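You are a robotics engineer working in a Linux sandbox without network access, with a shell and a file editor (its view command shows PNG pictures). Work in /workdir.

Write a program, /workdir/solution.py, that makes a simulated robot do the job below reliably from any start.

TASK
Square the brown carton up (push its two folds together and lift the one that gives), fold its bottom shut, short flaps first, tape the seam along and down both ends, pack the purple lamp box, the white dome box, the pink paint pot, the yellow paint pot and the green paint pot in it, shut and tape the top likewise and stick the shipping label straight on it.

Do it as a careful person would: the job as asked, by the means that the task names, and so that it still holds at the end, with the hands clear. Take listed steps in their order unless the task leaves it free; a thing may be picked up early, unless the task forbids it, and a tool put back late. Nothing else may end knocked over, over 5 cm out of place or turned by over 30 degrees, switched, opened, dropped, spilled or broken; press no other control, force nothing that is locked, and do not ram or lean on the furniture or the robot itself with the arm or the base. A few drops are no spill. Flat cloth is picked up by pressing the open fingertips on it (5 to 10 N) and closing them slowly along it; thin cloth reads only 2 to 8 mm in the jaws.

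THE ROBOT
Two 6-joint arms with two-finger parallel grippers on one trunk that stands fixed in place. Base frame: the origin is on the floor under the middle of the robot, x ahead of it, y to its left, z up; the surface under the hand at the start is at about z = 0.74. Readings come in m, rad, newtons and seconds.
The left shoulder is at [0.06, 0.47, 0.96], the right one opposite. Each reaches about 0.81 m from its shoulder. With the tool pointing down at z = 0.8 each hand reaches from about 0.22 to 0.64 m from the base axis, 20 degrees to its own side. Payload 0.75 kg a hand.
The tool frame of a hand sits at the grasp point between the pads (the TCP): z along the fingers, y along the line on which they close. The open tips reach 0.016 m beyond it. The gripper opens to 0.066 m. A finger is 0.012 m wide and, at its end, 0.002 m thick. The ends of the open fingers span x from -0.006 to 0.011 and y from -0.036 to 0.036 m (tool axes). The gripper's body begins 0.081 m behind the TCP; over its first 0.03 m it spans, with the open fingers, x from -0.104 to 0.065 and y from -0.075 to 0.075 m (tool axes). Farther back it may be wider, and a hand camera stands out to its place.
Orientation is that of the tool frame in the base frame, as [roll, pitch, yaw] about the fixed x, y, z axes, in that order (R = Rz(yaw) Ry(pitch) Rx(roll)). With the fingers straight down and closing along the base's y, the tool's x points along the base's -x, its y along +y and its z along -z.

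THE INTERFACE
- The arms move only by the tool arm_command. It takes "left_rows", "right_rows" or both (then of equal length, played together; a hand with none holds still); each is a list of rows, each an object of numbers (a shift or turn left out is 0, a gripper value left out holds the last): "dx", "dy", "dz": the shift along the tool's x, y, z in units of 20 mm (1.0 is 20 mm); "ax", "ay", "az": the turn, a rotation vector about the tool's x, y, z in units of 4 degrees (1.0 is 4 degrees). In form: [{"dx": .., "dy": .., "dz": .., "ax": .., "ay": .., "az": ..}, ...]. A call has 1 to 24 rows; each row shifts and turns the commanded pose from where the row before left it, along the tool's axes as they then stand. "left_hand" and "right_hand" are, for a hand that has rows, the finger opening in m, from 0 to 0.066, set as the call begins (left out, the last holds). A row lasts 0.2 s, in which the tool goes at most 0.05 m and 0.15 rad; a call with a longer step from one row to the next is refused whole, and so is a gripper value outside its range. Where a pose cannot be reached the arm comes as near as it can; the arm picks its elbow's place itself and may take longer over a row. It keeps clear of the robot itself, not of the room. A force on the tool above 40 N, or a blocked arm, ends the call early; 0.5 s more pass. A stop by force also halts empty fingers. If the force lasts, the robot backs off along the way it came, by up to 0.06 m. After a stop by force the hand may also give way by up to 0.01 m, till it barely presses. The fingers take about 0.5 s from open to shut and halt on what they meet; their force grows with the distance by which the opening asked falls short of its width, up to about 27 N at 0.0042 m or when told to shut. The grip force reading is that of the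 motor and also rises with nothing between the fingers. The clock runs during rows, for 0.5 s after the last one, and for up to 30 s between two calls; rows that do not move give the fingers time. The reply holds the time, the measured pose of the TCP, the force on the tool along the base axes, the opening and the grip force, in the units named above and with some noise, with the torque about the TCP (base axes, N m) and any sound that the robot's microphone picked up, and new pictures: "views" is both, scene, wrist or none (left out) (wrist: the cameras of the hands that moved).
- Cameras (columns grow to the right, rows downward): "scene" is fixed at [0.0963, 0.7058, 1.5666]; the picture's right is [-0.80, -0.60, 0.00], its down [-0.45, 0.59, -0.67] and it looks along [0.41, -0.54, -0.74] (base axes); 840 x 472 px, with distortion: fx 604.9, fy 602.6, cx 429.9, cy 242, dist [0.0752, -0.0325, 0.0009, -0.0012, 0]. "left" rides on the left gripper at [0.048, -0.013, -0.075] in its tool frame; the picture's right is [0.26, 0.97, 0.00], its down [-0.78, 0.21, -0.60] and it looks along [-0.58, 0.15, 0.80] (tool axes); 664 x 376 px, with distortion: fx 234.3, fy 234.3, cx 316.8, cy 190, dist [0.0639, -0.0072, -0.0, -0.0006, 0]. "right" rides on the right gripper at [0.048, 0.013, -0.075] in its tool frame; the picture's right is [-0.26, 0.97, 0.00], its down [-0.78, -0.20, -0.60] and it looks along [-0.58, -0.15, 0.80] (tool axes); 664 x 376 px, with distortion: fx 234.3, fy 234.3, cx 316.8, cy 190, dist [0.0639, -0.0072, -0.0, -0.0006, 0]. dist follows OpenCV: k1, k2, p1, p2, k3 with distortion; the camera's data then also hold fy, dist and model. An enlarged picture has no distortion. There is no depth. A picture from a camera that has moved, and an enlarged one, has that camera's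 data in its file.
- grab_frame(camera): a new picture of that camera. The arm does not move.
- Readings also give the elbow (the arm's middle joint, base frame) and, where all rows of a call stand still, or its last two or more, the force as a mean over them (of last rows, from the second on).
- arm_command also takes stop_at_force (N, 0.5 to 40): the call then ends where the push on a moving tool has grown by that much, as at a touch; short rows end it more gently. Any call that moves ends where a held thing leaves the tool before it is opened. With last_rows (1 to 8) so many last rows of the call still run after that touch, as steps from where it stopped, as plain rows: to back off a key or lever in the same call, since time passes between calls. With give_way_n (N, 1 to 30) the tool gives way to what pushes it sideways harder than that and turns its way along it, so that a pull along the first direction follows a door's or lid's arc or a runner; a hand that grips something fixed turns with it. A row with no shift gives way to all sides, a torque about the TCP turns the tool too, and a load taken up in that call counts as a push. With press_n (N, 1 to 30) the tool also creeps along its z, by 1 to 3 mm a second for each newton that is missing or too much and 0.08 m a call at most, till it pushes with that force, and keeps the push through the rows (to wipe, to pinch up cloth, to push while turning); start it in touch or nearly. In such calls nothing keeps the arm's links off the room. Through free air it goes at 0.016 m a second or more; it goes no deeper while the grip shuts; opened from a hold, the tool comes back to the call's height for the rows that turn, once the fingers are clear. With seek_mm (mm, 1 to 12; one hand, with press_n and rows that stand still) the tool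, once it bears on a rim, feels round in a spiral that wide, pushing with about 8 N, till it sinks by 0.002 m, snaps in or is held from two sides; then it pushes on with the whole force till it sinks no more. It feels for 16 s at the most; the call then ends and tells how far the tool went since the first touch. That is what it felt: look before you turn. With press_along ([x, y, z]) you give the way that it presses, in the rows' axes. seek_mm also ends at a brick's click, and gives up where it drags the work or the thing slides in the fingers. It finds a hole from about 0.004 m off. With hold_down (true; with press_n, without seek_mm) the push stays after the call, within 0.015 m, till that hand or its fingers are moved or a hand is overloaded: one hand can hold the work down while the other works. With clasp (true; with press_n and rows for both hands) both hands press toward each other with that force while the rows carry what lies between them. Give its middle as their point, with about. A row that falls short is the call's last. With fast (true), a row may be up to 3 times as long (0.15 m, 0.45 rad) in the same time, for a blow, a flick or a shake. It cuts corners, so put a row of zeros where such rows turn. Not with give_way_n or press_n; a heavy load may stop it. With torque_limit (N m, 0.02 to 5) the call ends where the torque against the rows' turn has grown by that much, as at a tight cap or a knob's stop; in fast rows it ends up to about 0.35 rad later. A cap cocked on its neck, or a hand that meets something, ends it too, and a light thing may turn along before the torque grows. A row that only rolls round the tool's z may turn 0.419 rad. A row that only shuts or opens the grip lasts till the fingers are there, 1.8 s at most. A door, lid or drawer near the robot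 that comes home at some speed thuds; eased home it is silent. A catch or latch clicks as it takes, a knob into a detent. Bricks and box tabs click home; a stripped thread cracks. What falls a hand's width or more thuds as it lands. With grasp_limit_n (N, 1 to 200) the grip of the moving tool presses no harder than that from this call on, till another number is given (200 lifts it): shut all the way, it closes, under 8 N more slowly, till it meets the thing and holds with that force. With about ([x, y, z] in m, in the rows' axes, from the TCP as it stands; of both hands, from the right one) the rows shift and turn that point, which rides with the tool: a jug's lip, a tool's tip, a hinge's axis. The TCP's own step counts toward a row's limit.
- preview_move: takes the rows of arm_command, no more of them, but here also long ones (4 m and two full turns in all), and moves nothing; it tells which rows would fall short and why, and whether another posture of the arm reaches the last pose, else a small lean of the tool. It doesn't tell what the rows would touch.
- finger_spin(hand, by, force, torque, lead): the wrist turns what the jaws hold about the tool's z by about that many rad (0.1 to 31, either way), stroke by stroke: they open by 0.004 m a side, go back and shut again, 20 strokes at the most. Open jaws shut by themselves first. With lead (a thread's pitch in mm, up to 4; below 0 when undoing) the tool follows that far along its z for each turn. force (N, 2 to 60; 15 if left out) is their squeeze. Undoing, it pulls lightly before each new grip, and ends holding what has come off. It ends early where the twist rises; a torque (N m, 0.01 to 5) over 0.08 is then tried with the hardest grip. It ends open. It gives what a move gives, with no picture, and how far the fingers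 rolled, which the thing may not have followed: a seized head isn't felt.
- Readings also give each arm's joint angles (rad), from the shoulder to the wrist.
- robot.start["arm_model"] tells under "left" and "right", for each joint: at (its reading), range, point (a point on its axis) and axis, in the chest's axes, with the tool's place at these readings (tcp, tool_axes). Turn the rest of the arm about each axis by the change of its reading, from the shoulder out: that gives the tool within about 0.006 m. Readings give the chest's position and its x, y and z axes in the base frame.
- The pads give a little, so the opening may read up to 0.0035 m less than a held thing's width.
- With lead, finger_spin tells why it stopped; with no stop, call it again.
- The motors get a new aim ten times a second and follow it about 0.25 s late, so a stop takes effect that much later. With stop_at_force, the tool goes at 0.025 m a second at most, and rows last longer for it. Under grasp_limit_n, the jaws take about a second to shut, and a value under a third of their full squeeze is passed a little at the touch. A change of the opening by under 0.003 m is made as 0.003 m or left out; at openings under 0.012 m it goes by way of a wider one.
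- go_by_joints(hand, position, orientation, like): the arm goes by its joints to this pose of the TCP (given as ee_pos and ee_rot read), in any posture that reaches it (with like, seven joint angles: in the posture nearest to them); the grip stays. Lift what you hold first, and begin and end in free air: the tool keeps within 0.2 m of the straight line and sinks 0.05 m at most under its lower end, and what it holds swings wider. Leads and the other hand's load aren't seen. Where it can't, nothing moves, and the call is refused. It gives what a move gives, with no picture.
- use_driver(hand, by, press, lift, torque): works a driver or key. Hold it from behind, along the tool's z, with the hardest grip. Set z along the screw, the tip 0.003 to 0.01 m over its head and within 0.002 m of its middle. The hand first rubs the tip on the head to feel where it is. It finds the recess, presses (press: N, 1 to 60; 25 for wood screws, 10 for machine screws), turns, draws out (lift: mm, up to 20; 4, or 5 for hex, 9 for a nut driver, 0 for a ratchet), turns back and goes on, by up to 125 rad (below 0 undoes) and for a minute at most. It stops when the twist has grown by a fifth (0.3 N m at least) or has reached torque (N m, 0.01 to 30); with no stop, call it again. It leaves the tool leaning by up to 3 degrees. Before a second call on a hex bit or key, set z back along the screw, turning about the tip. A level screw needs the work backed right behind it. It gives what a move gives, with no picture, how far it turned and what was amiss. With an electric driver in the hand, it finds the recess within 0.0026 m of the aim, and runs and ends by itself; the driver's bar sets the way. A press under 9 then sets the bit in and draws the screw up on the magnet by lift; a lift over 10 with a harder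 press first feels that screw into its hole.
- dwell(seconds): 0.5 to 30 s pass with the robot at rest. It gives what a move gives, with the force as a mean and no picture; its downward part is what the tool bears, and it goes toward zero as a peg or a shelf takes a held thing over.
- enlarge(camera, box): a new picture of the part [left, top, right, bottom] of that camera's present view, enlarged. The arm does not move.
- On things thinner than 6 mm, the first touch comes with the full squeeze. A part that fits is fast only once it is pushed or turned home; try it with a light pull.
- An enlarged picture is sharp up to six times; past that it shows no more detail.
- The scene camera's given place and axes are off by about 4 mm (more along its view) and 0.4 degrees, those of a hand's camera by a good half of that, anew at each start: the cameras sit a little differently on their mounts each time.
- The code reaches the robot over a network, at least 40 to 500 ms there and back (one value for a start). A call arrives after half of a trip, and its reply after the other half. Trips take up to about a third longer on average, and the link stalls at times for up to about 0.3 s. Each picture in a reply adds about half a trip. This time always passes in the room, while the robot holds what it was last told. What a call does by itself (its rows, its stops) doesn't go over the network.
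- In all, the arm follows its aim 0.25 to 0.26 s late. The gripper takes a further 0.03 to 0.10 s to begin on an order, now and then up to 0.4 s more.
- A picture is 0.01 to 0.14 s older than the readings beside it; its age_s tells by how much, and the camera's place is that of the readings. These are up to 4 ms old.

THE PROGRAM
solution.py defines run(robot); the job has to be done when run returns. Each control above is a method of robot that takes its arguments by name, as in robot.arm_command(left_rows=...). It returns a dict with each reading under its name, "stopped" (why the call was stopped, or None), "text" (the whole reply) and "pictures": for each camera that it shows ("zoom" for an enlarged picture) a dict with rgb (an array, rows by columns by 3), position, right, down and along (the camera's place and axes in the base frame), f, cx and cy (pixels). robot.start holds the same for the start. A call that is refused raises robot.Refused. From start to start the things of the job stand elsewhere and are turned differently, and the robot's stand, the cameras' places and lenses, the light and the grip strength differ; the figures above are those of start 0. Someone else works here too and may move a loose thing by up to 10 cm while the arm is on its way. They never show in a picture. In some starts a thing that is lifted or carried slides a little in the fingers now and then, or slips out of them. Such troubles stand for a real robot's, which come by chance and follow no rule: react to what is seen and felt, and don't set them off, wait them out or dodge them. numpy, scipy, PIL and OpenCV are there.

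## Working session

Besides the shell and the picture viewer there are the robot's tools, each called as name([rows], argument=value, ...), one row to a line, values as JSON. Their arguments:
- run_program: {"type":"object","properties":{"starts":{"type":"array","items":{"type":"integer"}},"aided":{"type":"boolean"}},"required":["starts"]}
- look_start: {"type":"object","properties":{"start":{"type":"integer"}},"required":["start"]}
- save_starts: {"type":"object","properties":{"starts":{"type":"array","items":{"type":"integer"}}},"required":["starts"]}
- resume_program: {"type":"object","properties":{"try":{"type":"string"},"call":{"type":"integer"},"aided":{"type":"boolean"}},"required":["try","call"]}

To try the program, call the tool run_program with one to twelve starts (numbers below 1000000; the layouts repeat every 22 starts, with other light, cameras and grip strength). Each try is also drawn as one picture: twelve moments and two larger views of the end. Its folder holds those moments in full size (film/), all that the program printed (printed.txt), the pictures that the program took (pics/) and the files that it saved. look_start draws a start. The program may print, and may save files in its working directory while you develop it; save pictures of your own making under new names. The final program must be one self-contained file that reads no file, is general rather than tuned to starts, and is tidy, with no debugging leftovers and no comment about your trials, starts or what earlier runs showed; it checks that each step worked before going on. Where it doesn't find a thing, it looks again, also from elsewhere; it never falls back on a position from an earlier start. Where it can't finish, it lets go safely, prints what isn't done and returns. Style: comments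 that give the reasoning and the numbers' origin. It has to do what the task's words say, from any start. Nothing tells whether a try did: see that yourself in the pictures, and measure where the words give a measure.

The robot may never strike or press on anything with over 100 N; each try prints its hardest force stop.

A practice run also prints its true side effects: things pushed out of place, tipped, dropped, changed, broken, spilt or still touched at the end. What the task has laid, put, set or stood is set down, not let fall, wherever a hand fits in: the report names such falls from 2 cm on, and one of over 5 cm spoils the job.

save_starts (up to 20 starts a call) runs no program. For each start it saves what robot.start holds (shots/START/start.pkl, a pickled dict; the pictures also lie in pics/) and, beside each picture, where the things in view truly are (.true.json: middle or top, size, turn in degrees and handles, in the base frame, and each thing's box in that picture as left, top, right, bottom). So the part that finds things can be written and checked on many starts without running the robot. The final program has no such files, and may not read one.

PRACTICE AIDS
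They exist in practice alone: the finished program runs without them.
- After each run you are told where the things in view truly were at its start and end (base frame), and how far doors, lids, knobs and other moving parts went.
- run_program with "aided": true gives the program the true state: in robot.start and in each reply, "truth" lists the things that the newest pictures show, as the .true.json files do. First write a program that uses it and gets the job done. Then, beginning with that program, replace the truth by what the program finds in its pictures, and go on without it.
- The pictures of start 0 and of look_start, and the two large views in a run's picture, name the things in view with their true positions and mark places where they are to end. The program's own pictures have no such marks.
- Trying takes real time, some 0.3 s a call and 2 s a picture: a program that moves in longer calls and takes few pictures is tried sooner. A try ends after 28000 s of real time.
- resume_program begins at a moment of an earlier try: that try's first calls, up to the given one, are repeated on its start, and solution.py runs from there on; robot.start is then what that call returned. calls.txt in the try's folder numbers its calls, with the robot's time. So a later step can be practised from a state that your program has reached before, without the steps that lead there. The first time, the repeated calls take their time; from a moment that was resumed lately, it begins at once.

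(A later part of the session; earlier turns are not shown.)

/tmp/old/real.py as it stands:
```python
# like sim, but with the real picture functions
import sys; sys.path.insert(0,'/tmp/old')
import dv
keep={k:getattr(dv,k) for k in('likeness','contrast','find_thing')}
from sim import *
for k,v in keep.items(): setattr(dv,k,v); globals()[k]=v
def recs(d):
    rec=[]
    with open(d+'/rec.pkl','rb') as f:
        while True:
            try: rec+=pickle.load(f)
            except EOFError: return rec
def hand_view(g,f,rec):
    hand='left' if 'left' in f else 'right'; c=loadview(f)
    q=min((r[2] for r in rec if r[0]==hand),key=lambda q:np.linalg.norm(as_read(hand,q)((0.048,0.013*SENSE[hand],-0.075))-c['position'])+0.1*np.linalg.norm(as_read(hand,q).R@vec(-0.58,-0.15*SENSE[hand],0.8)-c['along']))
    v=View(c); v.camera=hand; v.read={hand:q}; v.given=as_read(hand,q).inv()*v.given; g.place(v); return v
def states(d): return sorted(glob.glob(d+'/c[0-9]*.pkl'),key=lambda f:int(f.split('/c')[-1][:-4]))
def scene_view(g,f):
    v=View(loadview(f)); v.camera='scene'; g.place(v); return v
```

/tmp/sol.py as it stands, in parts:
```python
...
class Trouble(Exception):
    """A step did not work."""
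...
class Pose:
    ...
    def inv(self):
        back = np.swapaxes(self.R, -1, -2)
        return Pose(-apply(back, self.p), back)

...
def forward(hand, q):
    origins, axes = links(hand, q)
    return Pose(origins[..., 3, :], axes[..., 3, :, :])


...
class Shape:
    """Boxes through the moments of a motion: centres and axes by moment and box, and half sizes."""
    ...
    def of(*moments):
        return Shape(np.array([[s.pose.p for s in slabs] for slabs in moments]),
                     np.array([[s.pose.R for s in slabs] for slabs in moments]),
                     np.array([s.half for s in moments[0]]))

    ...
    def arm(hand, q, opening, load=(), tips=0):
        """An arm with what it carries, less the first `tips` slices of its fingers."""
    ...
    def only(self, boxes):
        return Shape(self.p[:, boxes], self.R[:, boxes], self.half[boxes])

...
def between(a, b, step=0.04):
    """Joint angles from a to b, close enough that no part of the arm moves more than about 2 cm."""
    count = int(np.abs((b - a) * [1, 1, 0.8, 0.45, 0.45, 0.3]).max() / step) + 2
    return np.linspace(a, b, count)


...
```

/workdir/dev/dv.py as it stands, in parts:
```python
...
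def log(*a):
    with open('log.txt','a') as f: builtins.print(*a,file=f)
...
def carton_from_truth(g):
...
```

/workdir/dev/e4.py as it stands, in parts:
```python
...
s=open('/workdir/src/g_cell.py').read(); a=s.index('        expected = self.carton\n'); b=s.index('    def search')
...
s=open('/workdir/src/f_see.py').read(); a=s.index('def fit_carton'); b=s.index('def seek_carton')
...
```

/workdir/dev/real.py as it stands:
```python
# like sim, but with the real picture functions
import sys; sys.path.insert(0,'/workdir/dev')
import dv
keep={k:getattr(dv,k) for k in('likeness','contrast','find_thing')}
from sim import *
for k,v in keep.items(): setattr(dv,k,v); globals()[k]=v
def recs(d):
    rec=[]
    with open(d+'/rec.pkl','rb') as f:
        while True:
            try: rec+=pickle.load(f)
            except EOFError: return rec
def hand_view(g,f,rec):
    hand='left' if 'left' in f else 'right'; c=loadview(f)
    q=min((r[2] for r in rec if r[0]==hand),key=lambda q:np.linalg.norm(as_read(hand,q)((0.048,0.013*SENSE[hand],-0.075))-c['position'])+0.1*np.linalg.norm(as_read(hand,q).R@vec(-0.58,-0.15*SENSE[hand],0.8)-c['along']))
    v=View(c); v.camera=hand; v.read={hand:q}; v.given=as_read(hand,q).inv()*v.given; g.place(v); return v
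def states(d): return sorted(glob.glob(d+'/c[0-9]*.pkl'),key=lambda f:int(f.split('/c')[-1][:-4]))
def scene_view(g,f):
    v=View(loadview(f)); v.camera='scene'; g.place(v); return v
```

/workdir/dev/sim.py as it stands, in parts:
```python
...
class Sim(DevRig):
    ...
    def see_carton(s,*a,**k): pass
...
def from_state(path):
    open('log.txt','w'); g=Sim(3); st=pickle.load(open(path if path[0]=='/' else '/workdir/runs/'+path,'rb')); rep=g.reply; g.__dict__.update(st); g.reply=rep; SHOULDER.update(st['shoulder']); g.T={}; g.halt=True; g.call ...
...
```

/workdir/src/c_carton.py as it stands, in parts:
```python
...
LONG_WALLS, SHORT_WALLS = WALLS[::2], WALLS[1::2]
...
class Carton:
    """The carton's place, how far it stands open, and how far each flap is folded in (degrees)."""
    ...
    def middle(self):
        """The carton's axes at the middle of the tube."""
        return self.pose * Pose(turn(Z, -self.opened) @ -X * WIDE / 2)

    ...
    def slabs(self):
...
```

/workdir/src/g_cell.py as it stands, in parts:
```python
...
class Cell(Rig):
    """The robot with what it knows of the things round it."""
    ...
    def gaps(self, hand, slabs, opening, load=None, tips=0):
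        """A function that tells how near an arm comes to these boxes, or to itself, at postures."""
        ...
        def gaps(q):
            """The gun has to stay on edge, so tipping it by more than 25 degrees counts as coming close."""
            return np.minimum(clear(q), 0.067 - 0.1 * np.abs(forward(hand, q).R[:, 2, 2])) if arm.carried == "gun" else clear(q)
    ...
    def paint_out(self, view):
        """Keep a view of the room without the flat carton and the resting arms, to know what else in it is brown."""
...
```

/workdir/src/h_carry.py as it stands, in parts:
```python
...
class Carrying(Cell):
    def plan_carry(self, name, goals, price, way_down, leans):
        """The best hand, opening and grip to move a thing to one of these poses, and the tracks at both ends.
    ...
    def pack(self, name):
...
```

View /workdir/v/m2.png

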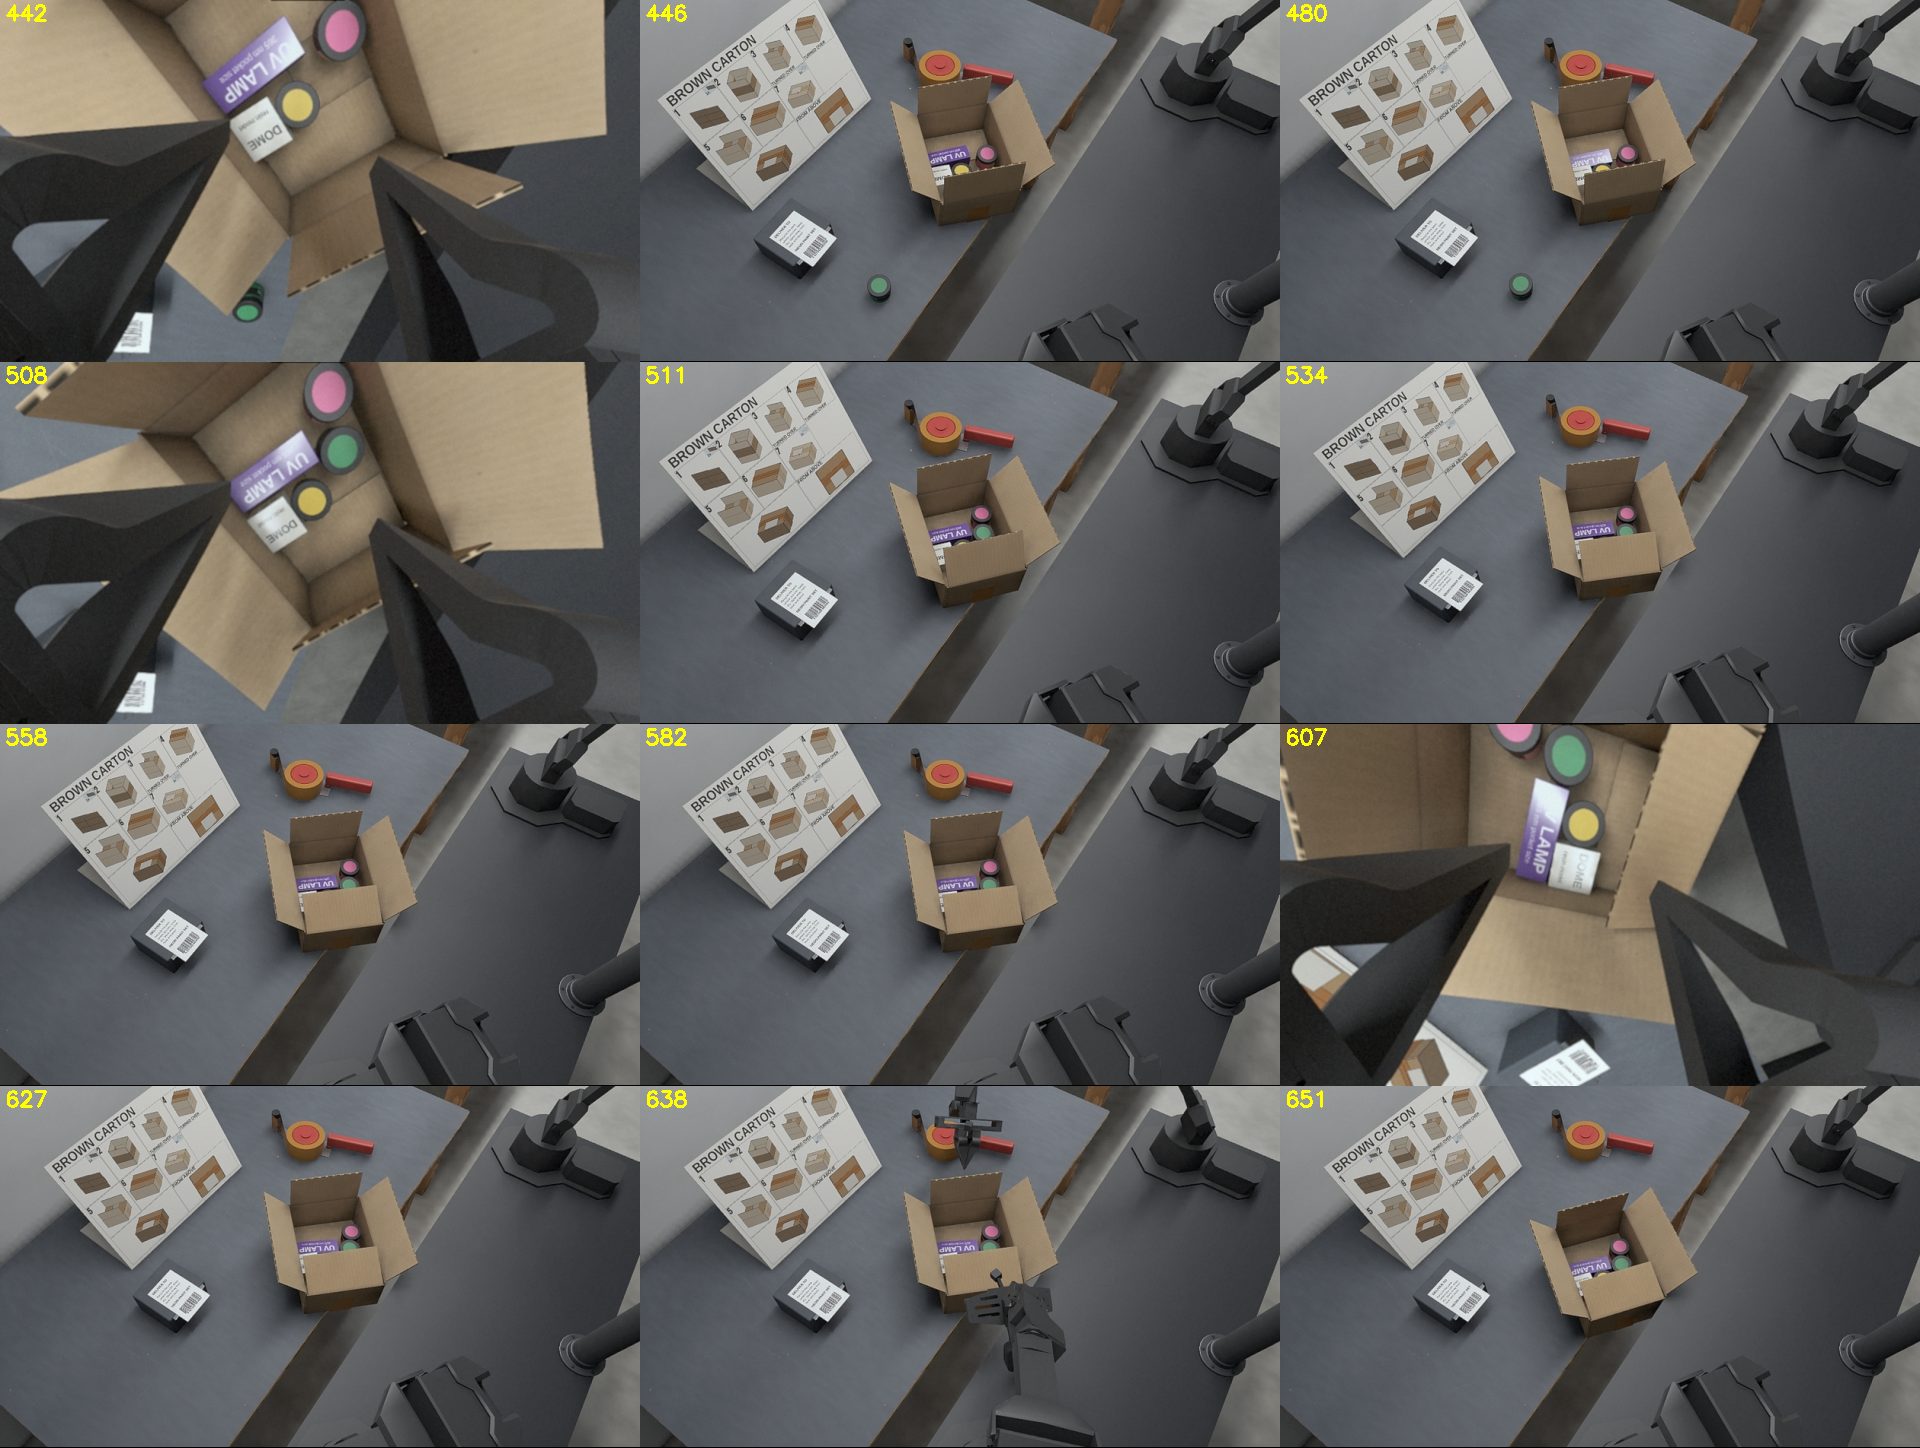

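View /workdir/v/m1.png

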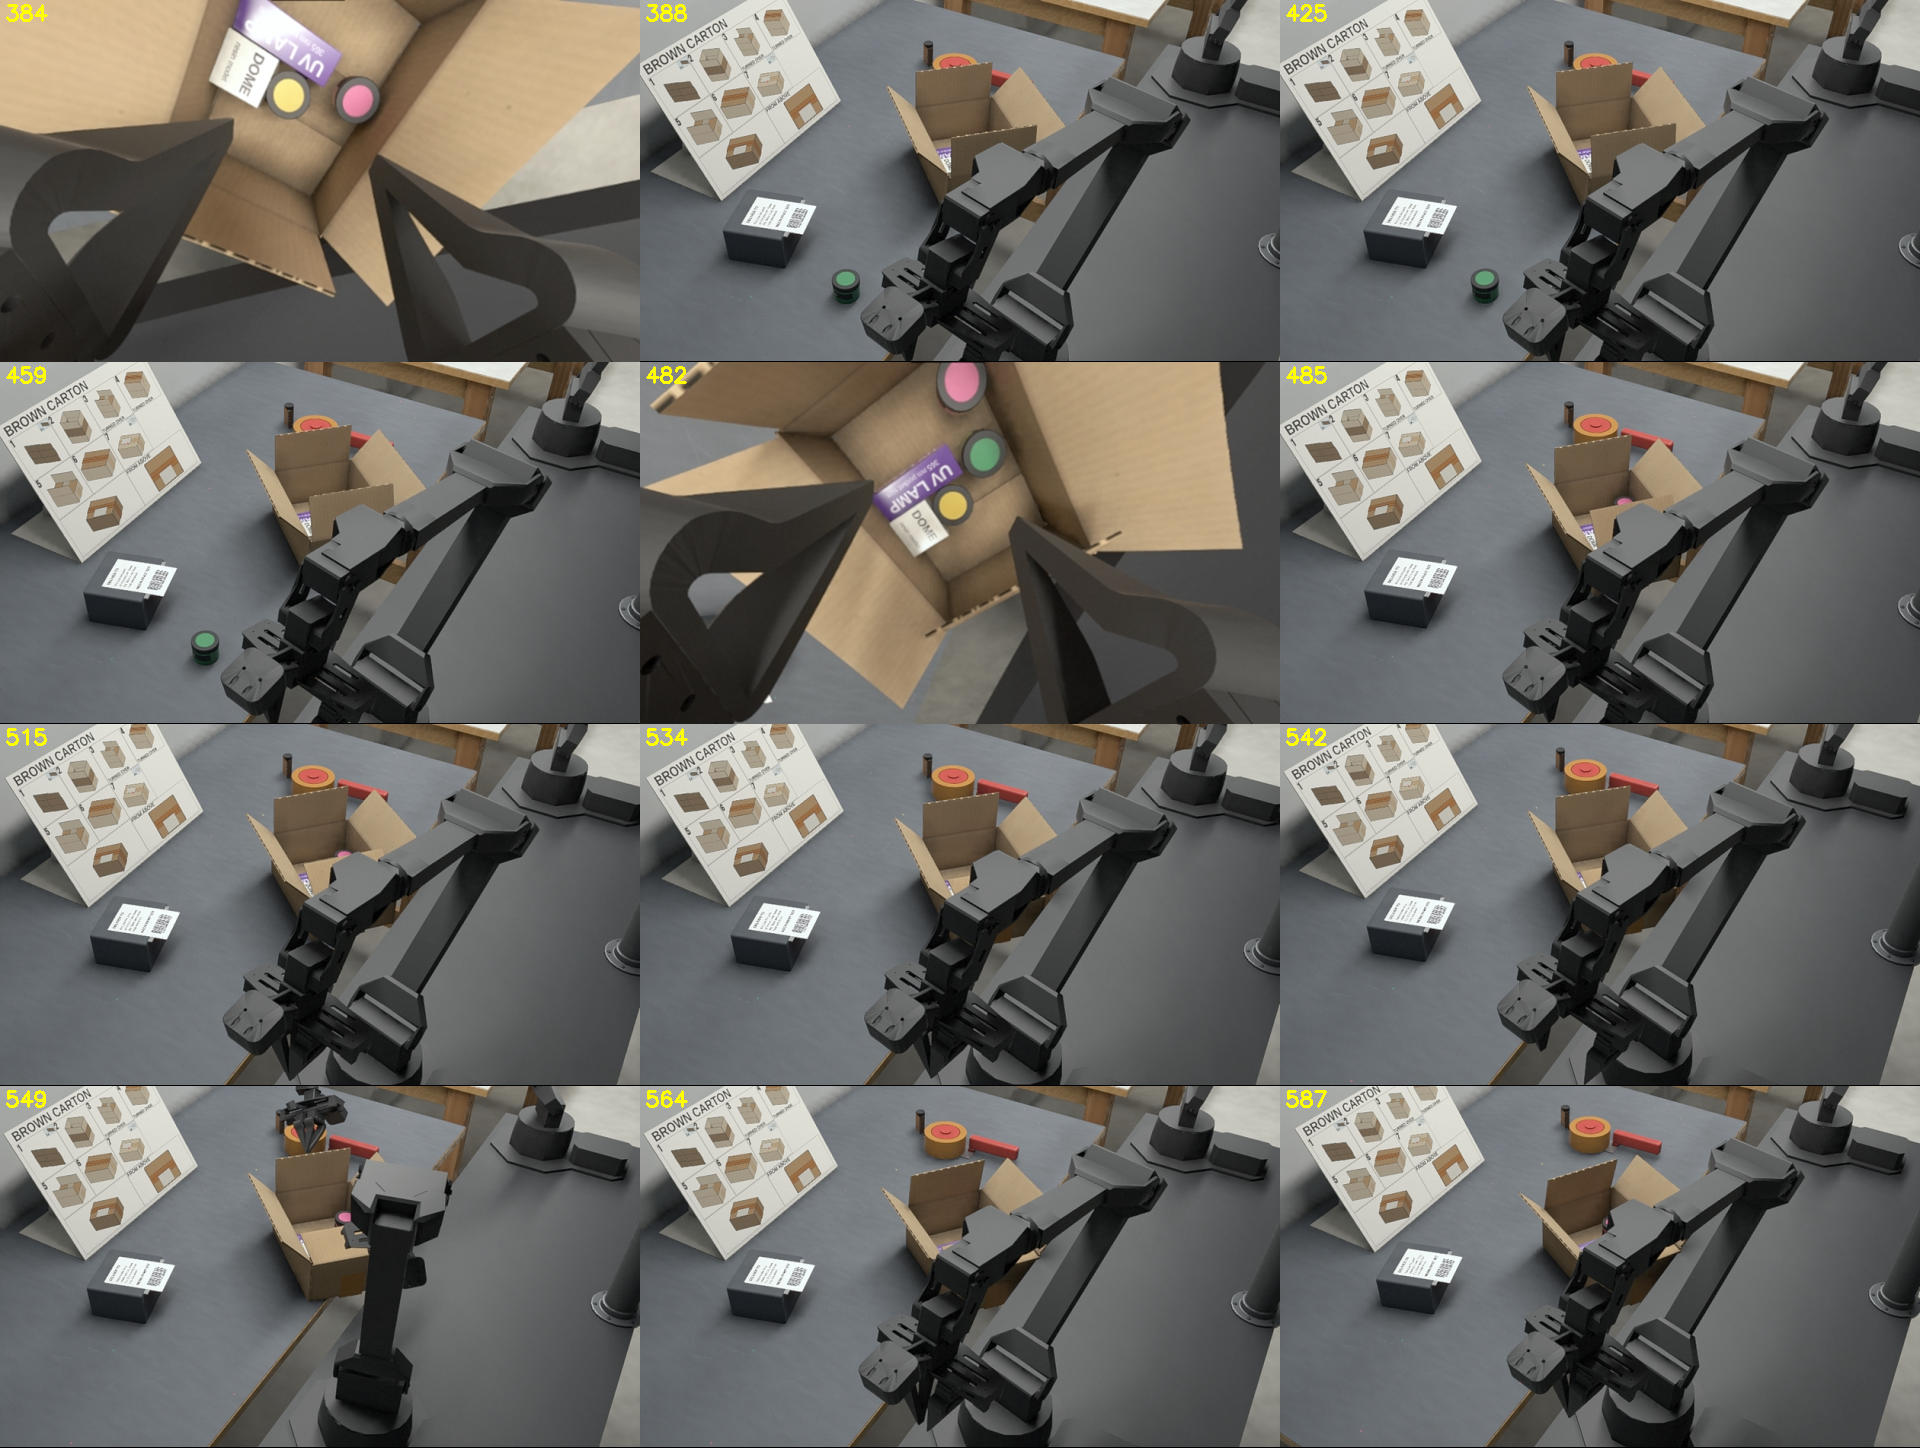

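```bash
cd /workdir/dev && grep -n "SAVED\|way down\|carry green\|placed high" ../runs/102_start60/log.txt | tail -60 | cut -c1-150; cat > t_green.py <<'E'
from sim import *
import sys
def states(d): return sorted(glob.glob(d+'/c[0-9]*.pkl'),key=lambda f:int(f.split('/c')[-1][:-4]))
for d in sorted(glob.glob('/workdir/runs/09[59]_*')+glob.glob('/workdir/runs/10[02]_*')):
    L=[l for l in open(d+'/log.txt') if l.startswith('SAVED packgreen')]
    if not L: continue
    g=from_state(d+'/c%s.pkl'%L[-1].split()[-1])
    def carry(name,goals,price,leans,way_down=None):
        hand,opening,grip,pick,place=g.plan_carry(name,goals,price,way_down,leans)
        deck=g.carton.deck; S={s.name:s for s in g.carton.slabs()}
        sh=Shape.arm(hand,np.concatenate([between(a,b,0.01) for a,b in zip(place,place[1:])]),0.052)
        o=[]
        for k in [('left',1),('right',1),('front',1),('back',1),('front',0),('back',0)]:
            G=[sh.only([i]).gaps(Shape.of([S[k]])).min() for i in range(len(sh.half))]; o.append(f'{k[0][0]}{k[1]}:{np.argmin(G)}={min(G)*1000:.0f}')
        P=deck.inv()*forward(hand,place[-2])
        print(d[-11:],hand,np.round(deck.p[:2],3),'wd',np.round(deck.inv()(way_down)[:2]*1000),'z',np.round(P.R[:,2],2),'x',np.round(P.R[:,0],2),' '.join(o),np.round(place[-2],1)); raise Trouble('x')
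    g.carry=carry
    try: g.pack('green')
    except Trouble as e: pass
E
python t_green.py
```

```text
7:SAVED square_0_0 after call 28
22:placed high lamp -0.7
23:SAVED cleared after call 43
24:SAVED flat after call 43
57:SAVED stand_up-1_0_0 after call 73
81:SAVED fold_short_flaps_-1_0 after call 87
94:SAVED fold_short_flaps_-1_1 after call 104
107:SAVED fold_short_flaps_-1_2 after call 120
120:SAVED fold_short_flaps_-1_3 after call 136
133:SAVED fold_short_flaps_-1_4 after call 148
146:SAVED fold_short_flaps_-1_5 after call 160
162:SAVED fold_short_flaps_-1_6 after call 179
095_start20 left [ 0.431 -0.012] wd [37. 42.] z [ 0.03  0.34 -0.94] x [-0.08 -0.94 -0.34] l1:7=6 r1:0=50 f1:10=33 b1:8=22 f0:10=33 b0:24=27 [ 0.9  1.   0.8  0.4  1.3 -1.6]
095_start25 left [ 0.424 -0.008] wd [37. 44.] z [ 0.04  0.42 -0.91] x [-0.08 -0.9  -0.42] l1:7=7 r1:0=50 f1:10=24 b1:16=26 f0:10=24 b0:16=29 [ 0.9  1.   0.9  0.5  1.3 -1.7]
095_start26 left [ 0.393 -0.013] wd [35. 44.] z [ 0.03  0.34 -0.94] x [-0.08 -0.94 -0.34] l1:7=8 r1:0=50 f1:10=33 b1:8=21 f0:10=33 b0:24=25 [ 0.9  0.9  1.   0.4  1.2 -1.6]
095_start27 left [ 0.399 -0.002] wd [35. 44.] z [ 0.04  0.25 -0.97] x [-0.17 -0.95 -0.26] l1:7=8 r1:0=50 f1:10=41 b1:8=11 f0:10=40 b0:24=15 [ 0.9  0.9  1.   0.3  1.2 -1.7]
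095_start28 left [ 0.431 -0.004] wd [33. 44.] z [-0.    0.26 -0.97] x [-0.   -0.97 -0.26] l1:7=8 r1:0=50 f1:10=44 b1:8=9 f0:10=44 b0:24=25 [ 0.9  1.   0.9  0.3  1.2 -1.5]
095_start32 left [ 0.446 -0.015] wd [33. 46.] z [-0.03  0.34 -0.94] x [ 0.08 -0.94 -0.34] l1:7=6 r1:0=50 f1:10=33 b1:8=17 f0:10=33 b0:23=23 [ 0.9  1.   0.8  0.4  1.2 -1.4]
095_start33 left [ 0.39  -0.007] wd [35. 46.] z [ 0.04  0.42 -0.91] x [-0.08 -0.9  -0.42] l1:7=9 r1:0=50 f1:10=24 b1:18=24 f0:10=24 b0:16=27 [ 0.9  0.9  1.1 -2.7 -1.2  1.4]
095_start34 left [0.398 0.003] wd [35. 42.] z [ 0.03  0.34 -0.94] x [-0.08 -0.94 -0.34] l1:7=8 r1:0=50 f1:10=33 b1:24=25 f0:10=33 b0:24=27 [ 0.9  0.9  1.1 -2.8 -1.2  1.4]
095_start38 left [ 0.391 -0.007] wd [35. 44.] z [ 0.03  0.34 -0.94] x [-0.08 -0.94 -0.34] l1:7=8 r1:0=50 f1:10=33 b1:8=22 f0:10=33 b0:24=25 [ 0.9  0.9  1.  -2.8 -1.2  1.5]
095_start39 left [ 0.393 -0.009] wd [37. 42.] z [ 0.04  0.42 -0.91] x [-0.08 -0.9  -0.42] l1:7=7 r1:0=50 f1:10=24 b1:18=28 f0:10=24 b0:16=31 [ 0.9  0.9  1.1 -2.7 -1.2  1.4]
099_start37 left [ 0.387 -0.007] wd [37. 44.] z [ 0.06  0.34 -0.94] x [-0.16 -0.93 -0.34] l1:7=8 r1:0=50 f1:10=32 b1:24=18 f0:10=32 b0:24=20 [ 0.9  0.9  1.1  0.4  1.2 -1.7]
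099_start40 left [ 0.393 -0.008] wd [35. 44.] z [ 0.03  0.34 -0.94] x [-0.08 -0.94 -0.34] l1:7=8 r1:0=50 f1:10=33 b1:8=18 f0:10=33 b0:24=25 [ 0.9  0.9  1.1 -2.8 -1.2  1.5]
099_start41 left [ 0.393 -0.003] wd [35. 42.] z [ 0.03  0.34 -0.94] x [-0.08 -0.94 -0.34] l1:7=8 r1:0=50 f1:10=33 b1:8=24 f0:10=33 b0:24=27 [ 0.9  0.9  1.1  0.4  1.1 -1.7]
099_start44 left [ 0.396 -0.007] wd [39. 42.] z [ 0.07  0.25 -0.97] x [-0.25 -0.93 -0.26] l1:7=6 r1:0=50 f1:10=40 b1:24=12 f0:10=40 b0:24=12 [ 1.   0.9  1.   0.3  1.2 -1.8]
099_start46 left [0.398 0.   ] wd [35. 42.] z [ 0.    0.26 -0.97] x [-0.   -0.97 -0.26] l1:7=7 r1:0=50 f1:10=44 b1:8=14 f0:10=44 b0:24=27 [ 0.9  0.9  1.1  0.3  1.1 -1.6]
099_start51 left [ 0.4   -0.002] wd [37. 40.] z [ 0.04  0.42 -0.91] x [-0.08 -0.9  -0.42] l1:7=7 r1:0=50 f1:10=24 b1:18=29 f0:10=24 b0:16=33 [ 0.9  0.9  1.1  0.5  1.2 -1.7]
100_start43 left [ 0.397 -0.011] wd [33. 44.] z [-0.    0.26 -0.97] x [-0.   -0.97 -0.26] l1:7=9 r1:0=50 f1:10=44 b1:8=11 f0:10=44 b0:24=25 [ 1.   0.9  1.   0.3  1.1 -1.4]
100_start45 left [ 0.395 -0.006] wd [35. 48.] z [ 0.07  0.25 -0.97] x [-0.25 -0.93 -0.26] l1:7=10 r1:0=50 f1:10=40 b1:24=7 f0:10=40 b0:24=6 [ 1.   0.9  1.   0.3  1.2 -1.7]
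100_start47 left [ 0.418 -0.012] wd [35. 44.] z [-0.    0.26 -0.97] x [ 0.   -0.97 -0.26] l1:7=7 r1:0=50 f1:10=44 b1:8=10 f0:10=44 b0:24=25 [ 0.9  1.   0.9  0.3  1.2 -1.5]
100_start48 left [ 0.398 -0.001] wd [41. 46.] z [ 0.12  0.32 -0.94] x [-0.32 -0.88 -0.34] l1:7=9 r1:0=50 f1:10=32 b1:24=10 f0:10=32 b0:24=9 [ 0.9  1.   1.   0.4  1.3 -1.8]
100_start49 left [ 0.38  -0.015] wd [39. 48.] z [ 0.09  0.24 -0.97] x [-0.33 -0.91 -0.26] l1:7=8 r1:0=50 f1:10=40 b1:24=3 f0:10=40 b0:24=2 [ 1.   0.9  1.   0.3  1.3 -1.8]
100_start50 left [ 0.416 -0.015] wd [35. 44.] z [ 0.03  0.34 -0.94] x [-0.08 -0.94 -0.34] l1:7=8 r1:0=50 f1:10=33 b1:8=21 f0:10=33 b0:24=25 [ 0.9  1.   0.9  0.4  1.2 -1.6]
100_start53 left [ 0.392 -0.009] wd [35. 44.] z [ 0.03  0.34 -0.94] x [-0.08 -0.94 -0.34] l1:7=8 r1:0=50 f1:10=33 b1:8=20 f0:10=33 b0:24=25 [ 0.9  0.9  1.   0.4  1.2 -1.6]
100_start54 left [ 0.443 -0.006] wd [37. 46.] z [ 0.03  0.34 -0.94] x [-0.08 -0.94 -0.34] l1:7=6 r1:0=50 f1:10=33 b1:8=18 f0:10=33 b0:24=23 [ 0.9  1.   0.8  0.4  1.3 -1.6]
100_start55 left [ 0.396 -0.002] wd [35. 44.] z [ 0.04  0.42 -0.91] x [-0.08 -0.9  -0.42] l1:7=9 r1:0=50 f1:10=24 b1:14=24 f0:10=24 b0:16=29 [ 0.9  0.9  1.1 -2.7 -1.2  1.4]
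100_start57 left [ 0.391 -0.009] wd [37. 46.] z [ 0.07  0.42 -0.91] x [-0.16 -0.89 -0.42] l1:7=9 r1:0=50 f1:10=23 b1:24=21 f0:10=23 b0:24=24 [ 0.9  0.9  1.   0.5  1.2 -1.8]
100_start58 left [ 0.41 -0.01] wd [35. 42.] z [ 0.    0.26 -0.97] x [-0.   -0.97 -0.26] l1:7=7 r1:0=50 f1:10=44 b1:24=25 f0:10=44 b0:24=27 [ 0.9  0.9  1.   0.3  1.2 -1.5]
102_start80 left [ 0.41  -0.008] wd [35. 46.] z [ 0.    0.09 -1.  ] x [-0.    1.    0.09] l1:7=8 r1:0=50 f1:8=18 b1:10=15 f0:8=29 b0:10=19 [1.  0.9 1.  0.1 1.2 1.8]
```

```bash
cd /workdir/dev && cat t_reg.py t_cmp.py; ls -t *.txt /tmp/dry/*.txt /tmp/*.txt /tmp/*.pkl 2>/dev/null | head -20; grep -h "SAW n=" ../runs/102_start80/log.txt | tail -22 | cut -c1-170
```

```text
# refits every stored carton picture with the present source: python t_reg.py part out
from real import *
part,out=int(sys.argv[1]),sys.argv[2]; res={}; conf={}; rng=np.random.default_rng(part)
dirs=[d for d in sorted(glob.glob('/workdir/runs/099_*')+glob.glob('/workdir/runs/100_*')+glob.glob('/workdir/runs/102_*')) if glob.glob(d+'/see*.pkl')]
if len(sys.argv)>3: dirs=[d for d in dirs if any(a in d for a in sys.argv[3:])]
class G: pass
for d in dirs[part::2] if part<2 else dirs:
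    rec=recs(d); S=states(d); N=[int(f.split('/c')[-1][:-4]) for f in S]; cur=None
    g=from_state(S[0]); g.carton=pickle.load(open(sorted(glob.glob(d+'/see*.pkl'))[0],'rb'))[1]; t0=time.time(); g.paint_out(g.backdrop); B=g.backdrop
    for f in sorted(glob.glob(d+'/see*.pkl')):
        (v,),c0,free,c,T,n,(s,)=pickle.load(open(f,'rb'))
        k=min(range(len(N)),key=lambda i:abs(N[i]-2-n) if N[i]-2<=n else 9999+N[i])
        if k!=cur: g=from_state(S[k]); cur=k; g.backdrop=B
        for h in HANDS:
            r=[r for r in rec if r[0]==h and r[-1]<=n][-1]; g.arms[h].q=r[2]+g.arms[h].offset; g.arms[h].load=[]
            g.reply[h+'_joint angles']=np.insert(r[2],2,0); g.reply[h+'_width']=0.04
        g.carton=Carton(c0.pose,c0.opened,c0.flaps); g.look=lambda *a,**k:v; g.saw=lambda v,s,c:setattr(g,'last',(s,c)); t0=time.process_time()
        try: o=G(); o.T=T; o.carton=c0; t=carton_from_truth(o)
        except Exception: continue
        pts=lambda c:np.array([c.wall(w)[0]((x*c.wall(w)[1],0,0)) for w in LONG_WALLS for x in (-1,1)])
        err=lambda c:np.linalg.norm((pts(c)-pts(t)-g.bias)[:,:2],axis=1).max()*1000
        if max(np.abs(g.arms[h].q-g.rests[h]).max() for h in HANDS)>0.25:
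            s2=g.silhouette(); out_=[]
            for shift in (0,rng.choice([0.015,0.025,0.05])):
                e=Carton(c0.pose.shifted(turn(Z,rng.uniform(0,360))@X*shift),c0.opened,c0.flaps); fit=fit_carton(e,s2)
                out_.append((shift*1000,s2.disagreement(e),s2.disagreement(fit),e.middle.gap(fit.middle)[0]*1000,e.middle.gap(fit.middle)[1],err(e)))
            conf[d[-11:],n]=out_; continue
        try: Cell.see_carton(g); bad=0
        except Trouble: bad=1
        s2,c2=g.last; fl=[(w,c2.end_up) for w in LONG_WALLS] if c2.stands else []
        res[d[-11:],n]=dict(d=s2.disagreement(c2),bad=bad,e=err(c2),fe=[c2.flaps[x]-t.flaps[x] for x in fl],ft=[t.flaps[x] for x in fl],short=[c2.flaps[w,c2.end_up] for w in SHORT_WALLS],cpu=time.process_time()-t0)
pickle.dump(res,open(f'/tmp/{out}{part}.pkl','wb')); pickle.dump(conf,open(f'/tmp/conf{part}.pkl','wb'))
import pickle,sys,glob,numpy as np
L=lambda n:{k:v for f in glob.glob(f'/tmp/{n}[0-2].pkl') for k,v in pickle.load(open(f,'rb')).items()}
a,b=L(sys.argv[1]),L(sys.argv[2]); K=[k for k in a if k in b and min(a[k]['e'],b[k]['e'])<25]
for n,r in zip(sys.argv[1:],(a,b)):
    e=np.array([r[k]['e'] for k in K]); d=np.array([r[k]['d'] for k in K]); fe=np.abs(np.concatenate([r[k]['fe'] for k in K]))
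    print(n,len(K),'e',np.round(np.percentile(e,[50,90,97,99,100]),1),'d',np.round(np.percentile(d,[50,90,99,100]),3),'flap',np.round(np.percentile(fe,[50,90,97,99,100]),1),'bad',sum(r[k]['bad'] for k in K),'cpu',round(np.mean([r[k]['cpu'] for k in K]),2))
for k in K:
    fa,fb=(np.abs(r[k]['fe']).max(initial=0) for r in (a,b))
    if abs(a[k]['e']-b[k]['e'])>2.5 or abs(fa-fb)>8 or b[k]['e']>10 or fb>20: print(k,*[f"| e={r[k]['e']:.1f} d={r[k]['d']:.3f} fe={np.round(r[k]['fe'])}" for r in (a,b)],np.round(b[k]['ft']))
/tmp/dry/log.txt
/tmp/dry/log9.txt
/tmp/conf0.pkl
/tmp/new0.pkl
/tmp/conf1.pkl
/tmp/new1.pkl
/tmp/conf2.pkl
/tmp/old0.pkl
/tmp/old1.pkl
/tmp/a1.txt
/tmp/dry/log8.txt
/tmp/a2.txt
/tmp/dry/log14.txt
/tmp/dry/log5.txt
/tmp/dry/log10.txt
/tmp/dry/log3.txt
/tmp/b.txt
/tmp/a.txt
/tmp/fit.pkl
/tmp/a0.txt
   SAW n=217 d=0.020 moved=1 mid=[ 0.409 -0.019  0.876] open=89.4 f-1=90 b-1=90 | err=[-2.   2.1 -0.3] [-0.  -0.   2.7] true open=91 90 90
   SAW n=243 d=0.004 moved=12 mid=[ 0.495 -0.021  0.829] open=90.2  | err=[-0.2  1.2 -0.3] [ 0.3  0.6 -0.3] true open=89 
   SAW n=248 d=0.004 moved=0 mid=[ 0.495 -0.021  0.829] open=90.2  | err=[-0.1  1.1  0.4] [-0.1  0.1  0. ] true open=91 
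   SAW n=256 d=0.015 moved=2 mid=[ 0.41  -0.01   0.793] open=90.7 f1=1 b1=-12 | err=[-1.3  2.9  0.4] [0.3 0.1 1.1] true open=89 1 0
   SAW n=262 d=0.019 moved=0 mid=[ 0.409 -0.01   0.793] open=90.6 f1=2 b1=-21 | err=[-1.   1.2  0.7] [ 0.  -0.   1.2] true open=91 1 0
   SAW n=269 d=0.011 moved=5 mid=[ 0.405 -0.012  0.793] open=90.4 f1=-42 b1=-55 | err=[-0.1  1.4  1.4] [-0.4  0.  -0.6] true open=91 -42 -44
   SAW n=272 d=0.014 moved=0 mid=[ 0.405 -0.012  0.793] open=90.4 f1=-42 b1=-63 | err=[-0.4  1.5  1.3] [-0.4  0.  -0.6] true open=90 -42 -55
   SAW n=296 d=0.014 moved=0 mid=[ 0.405 -0.012  0.793] open=90.3 f1=-42 b1=-72 | err=[-0.2  1.5  1.3] [-0.4  0.  -0.5] true open=90 -42 -63
   SAW n=322 d=0.017 moved=5 mid=[ 0.409 -0.009  0.793] open=90.2 f1=-42 b1=-78 | err=[0.6 2.6 0.1] [ 0.5 -0.  -0.4] true open=90 -42 -72
   SAW n=348 d=0.017 moved=0 mid=[ 0.409 -0.009  0.793] open=90.2 f1=-41 b1=-79 | err=[0.5 2.5 0. ] [ 0.6 -0.  -0.3] true open=90 -42 -78
   SAW n=369 d=0.016 moved=1 mid=[ 0.41  -0.008  0.793] open=90.2 f1=-42 b1=-79 | err=[0.3 1.4 1. ] [-0.1 -0.  -0.6] true open=91 -42 -79
   SAW n=395 d=0.016 moved=3 mid=[ 0.413 -0.007  0.793] open=90.1 f1=-42 b1=-78 | err=[0.6 1.3 0.8] [ 0.  -0.  -0.5] true open=91 -42 -79
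   SAW n=414 d=0.018 moved=0 mid=[ 0.413 -0.006  0.793] open=90.2 f1=-41 b1=-78 | err=[0.7 1.6 0.8] [ 0.  -0.  -0.6] true open=91 -42 -78
   SAW n=422 d=0.017 moved=0 mid=[ 0.413 -0.006  0.793] open=90.2 f1=-41 b1=-78 | err=[0.6 1.4 0.8] [ 0.  -0.  -0.5] true open=91 -42 -78
   SAW n=429 d=0.029 moved=1 mid=[ 0.413 -0.006  0.793] open=89.9 f1=-40 b1=-76 | err=[1.2 1.2 0.6] [-0.   0.  -0.8] true open=91 -42 -42
   SAW n=437 d=0.014 moved=0 mid=[ 0.413 -0.006  0.793] open=90.0 f1=-42 b1=-78 | err=[0.9 1.6 0.9] [ 0.1  0.1 -0.4] true open=91 -42 -78
   SAW n=440 d=0.017 moved=0 mid=[ 0.413 -0.007  0.793] open=90.0 f1=-43 b1=-78 | err=[0.7 1.4 0.9] [ 0.1  0.1 -0.4] true open=91 -42 -78
   SAW n=443 d=0.014 moved=0 mid=[ 0.413 -0.006  0.793] open=90.0 f1=-42 b1=-78 | err=[0.6 1.5 0.9] [ 0.1  0.1 -0.4] true open=91 -42 -78
   SAW n=446 d=0.015 moved=0 mid=[ 0.413 -0.007  0.793] open=90.0 f1=-43 b1=-78 | err=[0.7 1.3 0.9] [ 0.1  0.1 -0.3] true open=91 -42 -78
   SAW n=449 d=0.016 moved=0 mid=[ 0.413 -0.007  0.793] open=90.1 f1=-43 b1=-78 | err=[0.6 1.4 0.9] [ 0.1  0.1 -0.3] true open=91 -42 -78
   SAW n=452 d=0.016 moved=0 mid=[ 0.413 -0.007  0.793] open=90.0 f1=-42 b1=-78 | err=[0.5 1.4 0.9] [ 0.1  0.1 -0.4] true open=91 -42 -78
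   SAW n=455 d=0.015 moved=0 mid=[ 0.413 -0.006  0.793] open=90.0 f1=-43 b1=-78 | err=[0.6 1.5 0.9] [ 0.1  0.1 -0.3] true open=91 -42 -78
```

```bash
cd /workdir/dev && cat > t_bias.py <<'E'
from real import *
part=int(sys.argv[1])
dirs=[d for d in sorted(glob.glob('/workdir/runs/099_*')+glob.glob('/workdir/runs/100_*')+glob.glob('/workdir/runs/102_*')) if glob.glob(d+'/see*.pkl')]
class G: pass
for d in dirs[part::2]:
    L=[l for l in open(d+'/log.txt') if l.startswith(('SAVED packgreen','SAVED packlamp'))]
    if not L: continue
    S=states(d); g=from_state(S[0]); g.carton=pickle.load(open(sorted(glob.glob(d+'/see*.pkl'))[0],'rb'))[1]; g.paint_out(g.backdrop); B=g.backdrop; out=''
    for l in (L[0],L[-1]):
        N=int(l.split()[-1]); f=[f for f in sorted(glob.glob(d+'/see*.pkl')) if int(f[-7:-4])<=N][-1]
        (v,),c0,free,c,T,n,(s,)=pickle.load(open(f,'rb')); g=from_state(d+f'/c{N}.pkl'); g.backdrop=B
        g.carton=Carton(c0.pose,c0.opened,c0.flaps); g.look=lambda *a,**k:v; g.saw=lambda v,s,c:setattr(g,'last',(s,c))
        o=G(); o.T=T; o.carton=c0; t=carton_from_truth(o)
        Cell.see_carton(g); Cell.see_carton(g); c2=g.carton
        e=lambda c:np.round(t.deck.R.T@(c.middle.p-t.middle.p-g.bias)*1000,1)[:2]
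        out+=f" | old {e(c)} new {e(c2)} {[round(c2.flaps[w,1]) for w in SHORT_WALLS]}"
    print(d[-11:],np.round(g.scene.given.p,2),np.round(t.deck.R[:2,0],2),np.round(g.bias[:2]*1000,1),out)
E
(python t_bias.py 0 > /tmp/a0.txt &  python t_bias.py 1 > /tmp/a1.txt; wait); cat /tmp/a0.txt /tmp/a1.txt; for s in 81 82 83 84 85 86 87 88 89 90 91 92; do python -c "
import json;print($s,json.load(open('/workdir/runs/103_start$s/pics/000_scene.json'))['position'])"; done
```

```text
099_start37 [0.34 0.64 1.65] [-0.74  0.67] [-0.2 -0.1]  | old [0.3 1. ] new [-0.4 -0.3] [0, 1] | old [0.3 0.8] new [-0.2 -0.4] [0, 0]
099_start41 [0.23 0.8  1.62] [-0.72  0.7 ] [-5.6  1.2]  | old [-0.3  0.2] new [-0.1 -0.2] [0, 0] | old [0.1 0.7] new [0.2 0.3] [0, 0]
099_start46 [ 0.13 -0.91  1.44] [-0.7   0.71] [ 2.5 -0.3]  | old [ 0.2 -2.3] new [ 0.9 -3.1] [2, 0] | old [ 0.3 -1.7] new [ 1.2 -2.5] [2, 0]
100_start43 [0.19 1.1  1.65] [-0.73  0.68] [-6.1  0.8]  | old [1.5 0.6] new [-0.7  0.2] [0, 0] | old [2.2 0.8] new [0.4 0.4] [0, 0]
100_start47 [ 0.38 -0.83  1.55] [-0.74  0.68] [-2.  -1.7]  | old [-1.  -1.7] new [-0.4 -2.4] [1, 0] | old [-1.1 -1.4] new [-0.6 -1.5] [1, 0]
100_start49 [-0.33 -0.88  1.73] [-0.69  0.73] [-1.2 -4.4]  | old [-4.4  1. ] new [-1.9 -0.8] [3, 0] | old [-4.5  1.2] new [-2.2 -0.6] [3, 0]
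100_start54 [ 0.16 -0.84  2.  ] [-0.74  0.67] [ 2.4 -6. ]  | old [-2.2 -0.3] new [ 0.1 -1.6] [4, 0] | old [-1.5  0.2] new [ 0.6 -1.6] [4, 0]
100_start57 [0.07 0.68 1.53] [-0.72  0.7 ] [-5.7 -2.2]  | old [ 0.1 -0.5] new [ 0.7 -1.1] [0, 0] | old [0.1 0. ] new [ 0.7 -0.7] [0, 0]
102_start80 [ 0.35 -0.81  1.52] [-0.73  0.69] [-1.2 -0.5]  | old [ 1.3 -0.9] new [ 0.5 -1.5] [0, 0] | old [ 0.7 -1.2] new [ 0.4 -1.1] [0, 0]
099_start40 [-0.01  1.29  1.98] [-0.72  0.7 ] [-5.4  4. ]  | old [-0.2 -0.2] new [ 0.4 -0.6] [0, 0] | old [-0.3  0.4] new [ 0.2 -0.1] [0, 0]
099_start44 [-0.68 -1.05  1.84] [-0.7   0.71] [-2.6 -1.9]  | old [-2.1 -5.6] new [-2.4 -5.3] [2, 0] | old [-2.5 -0.5] new [-2.4 -3.3] [3, 0]
099_start51 [0.33 0.96 1.4 ] [-0.74  0.67] [ 1.1 -0.8]  | old [ 1.3 -0.2] new [ 0.3 -0.6] [0, 0] | old [1.6 0.4] new [0.1 0.4] [0, 0]
100_start45 [ 0.34 -0.86  1.56] [-0.71  0.71] [ 1.6 -1.6]  | old [-0.5 -2.1] new [ 0.9 -2.3] [5, 0] | old [-0.8 -1.9] new [ 1.  -2.2] [5, 0]
100_start48 [ 0.23 -0.73  1.56] [-0.74  0.67] [-4.8  0.4]  | old [-1.1 -1. ] new [-0.8 -1.4] [1, 0] | old [-0.7 -0.7] new [-0.5 -1.1] [0, 0]
100_start50 [0.48 0.74 1.45] [-0.74  0.67] [-0.8 -0.4]  | old [2. 2.] new [-0.5  1.1] [0, 0] | old [2.1 1.7] new [-0.2  0.8] [0, 0]
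100_start53 [-0.21  0.53  1.41] [-0.73  0.68] [-7.7  2.8]  | old [-2.4 -2.8] new [-3.5 -2.4] [0, 0] | old [-2.2 -3. ] new [-4.  -2.6] [0, 0]
100_start55 [ 0.29 -0.83  1.48] [-0.69  0.73] [ 2.  -2.3]  | old [ 1.4 -3.1] new [ 2.3 -3.4] [3, 0] | old [ 0.1 -2.2] new [ 1.5 -2.7] [2, 0]
100_start58 [ 0.37 -0.71  1.64] [-0.72  0.69] [-1.7  2. ]  | old [ 0.3 -0.3] new [ 0.2 -1.5] [2, 0] | old [ 0.1 -0.5] new [ 0.3 -1.6] [2, 0]
102_start75 [ 0.07 -0.69  1.7 ] [-0.74  0.67] [-3.8  0.6]  | old [-0.1 -2.1] new [-0.2 -2.1] [0, 1] | old [-0.1 -2.1] new [-0.2 -2.1] [0, 1]
81 [0.1682, -0.7328, 1.5814]
82 [0.1174, 0.5881, 1.7018]
83 [0.1031, 0.5629, 1.7254]
84 [-0.3886, -0.8449, 1.5951]
85 [-0.1358, 1.0638, 1.6917]
86 [0.3602, -0.5694, 1.6583]
87 [0.1742, 0.8214, 1.4034]
88 [-0.0659, -0.7098, 1.9947]
89 [-0.0197, 0.3723, 1.7282]
90 [0.1079, -1.2155, 1.6271]
91 [0.0155, -1.1701, 2.1784]
92 [0.33, -0.7787, 1.5231]
```

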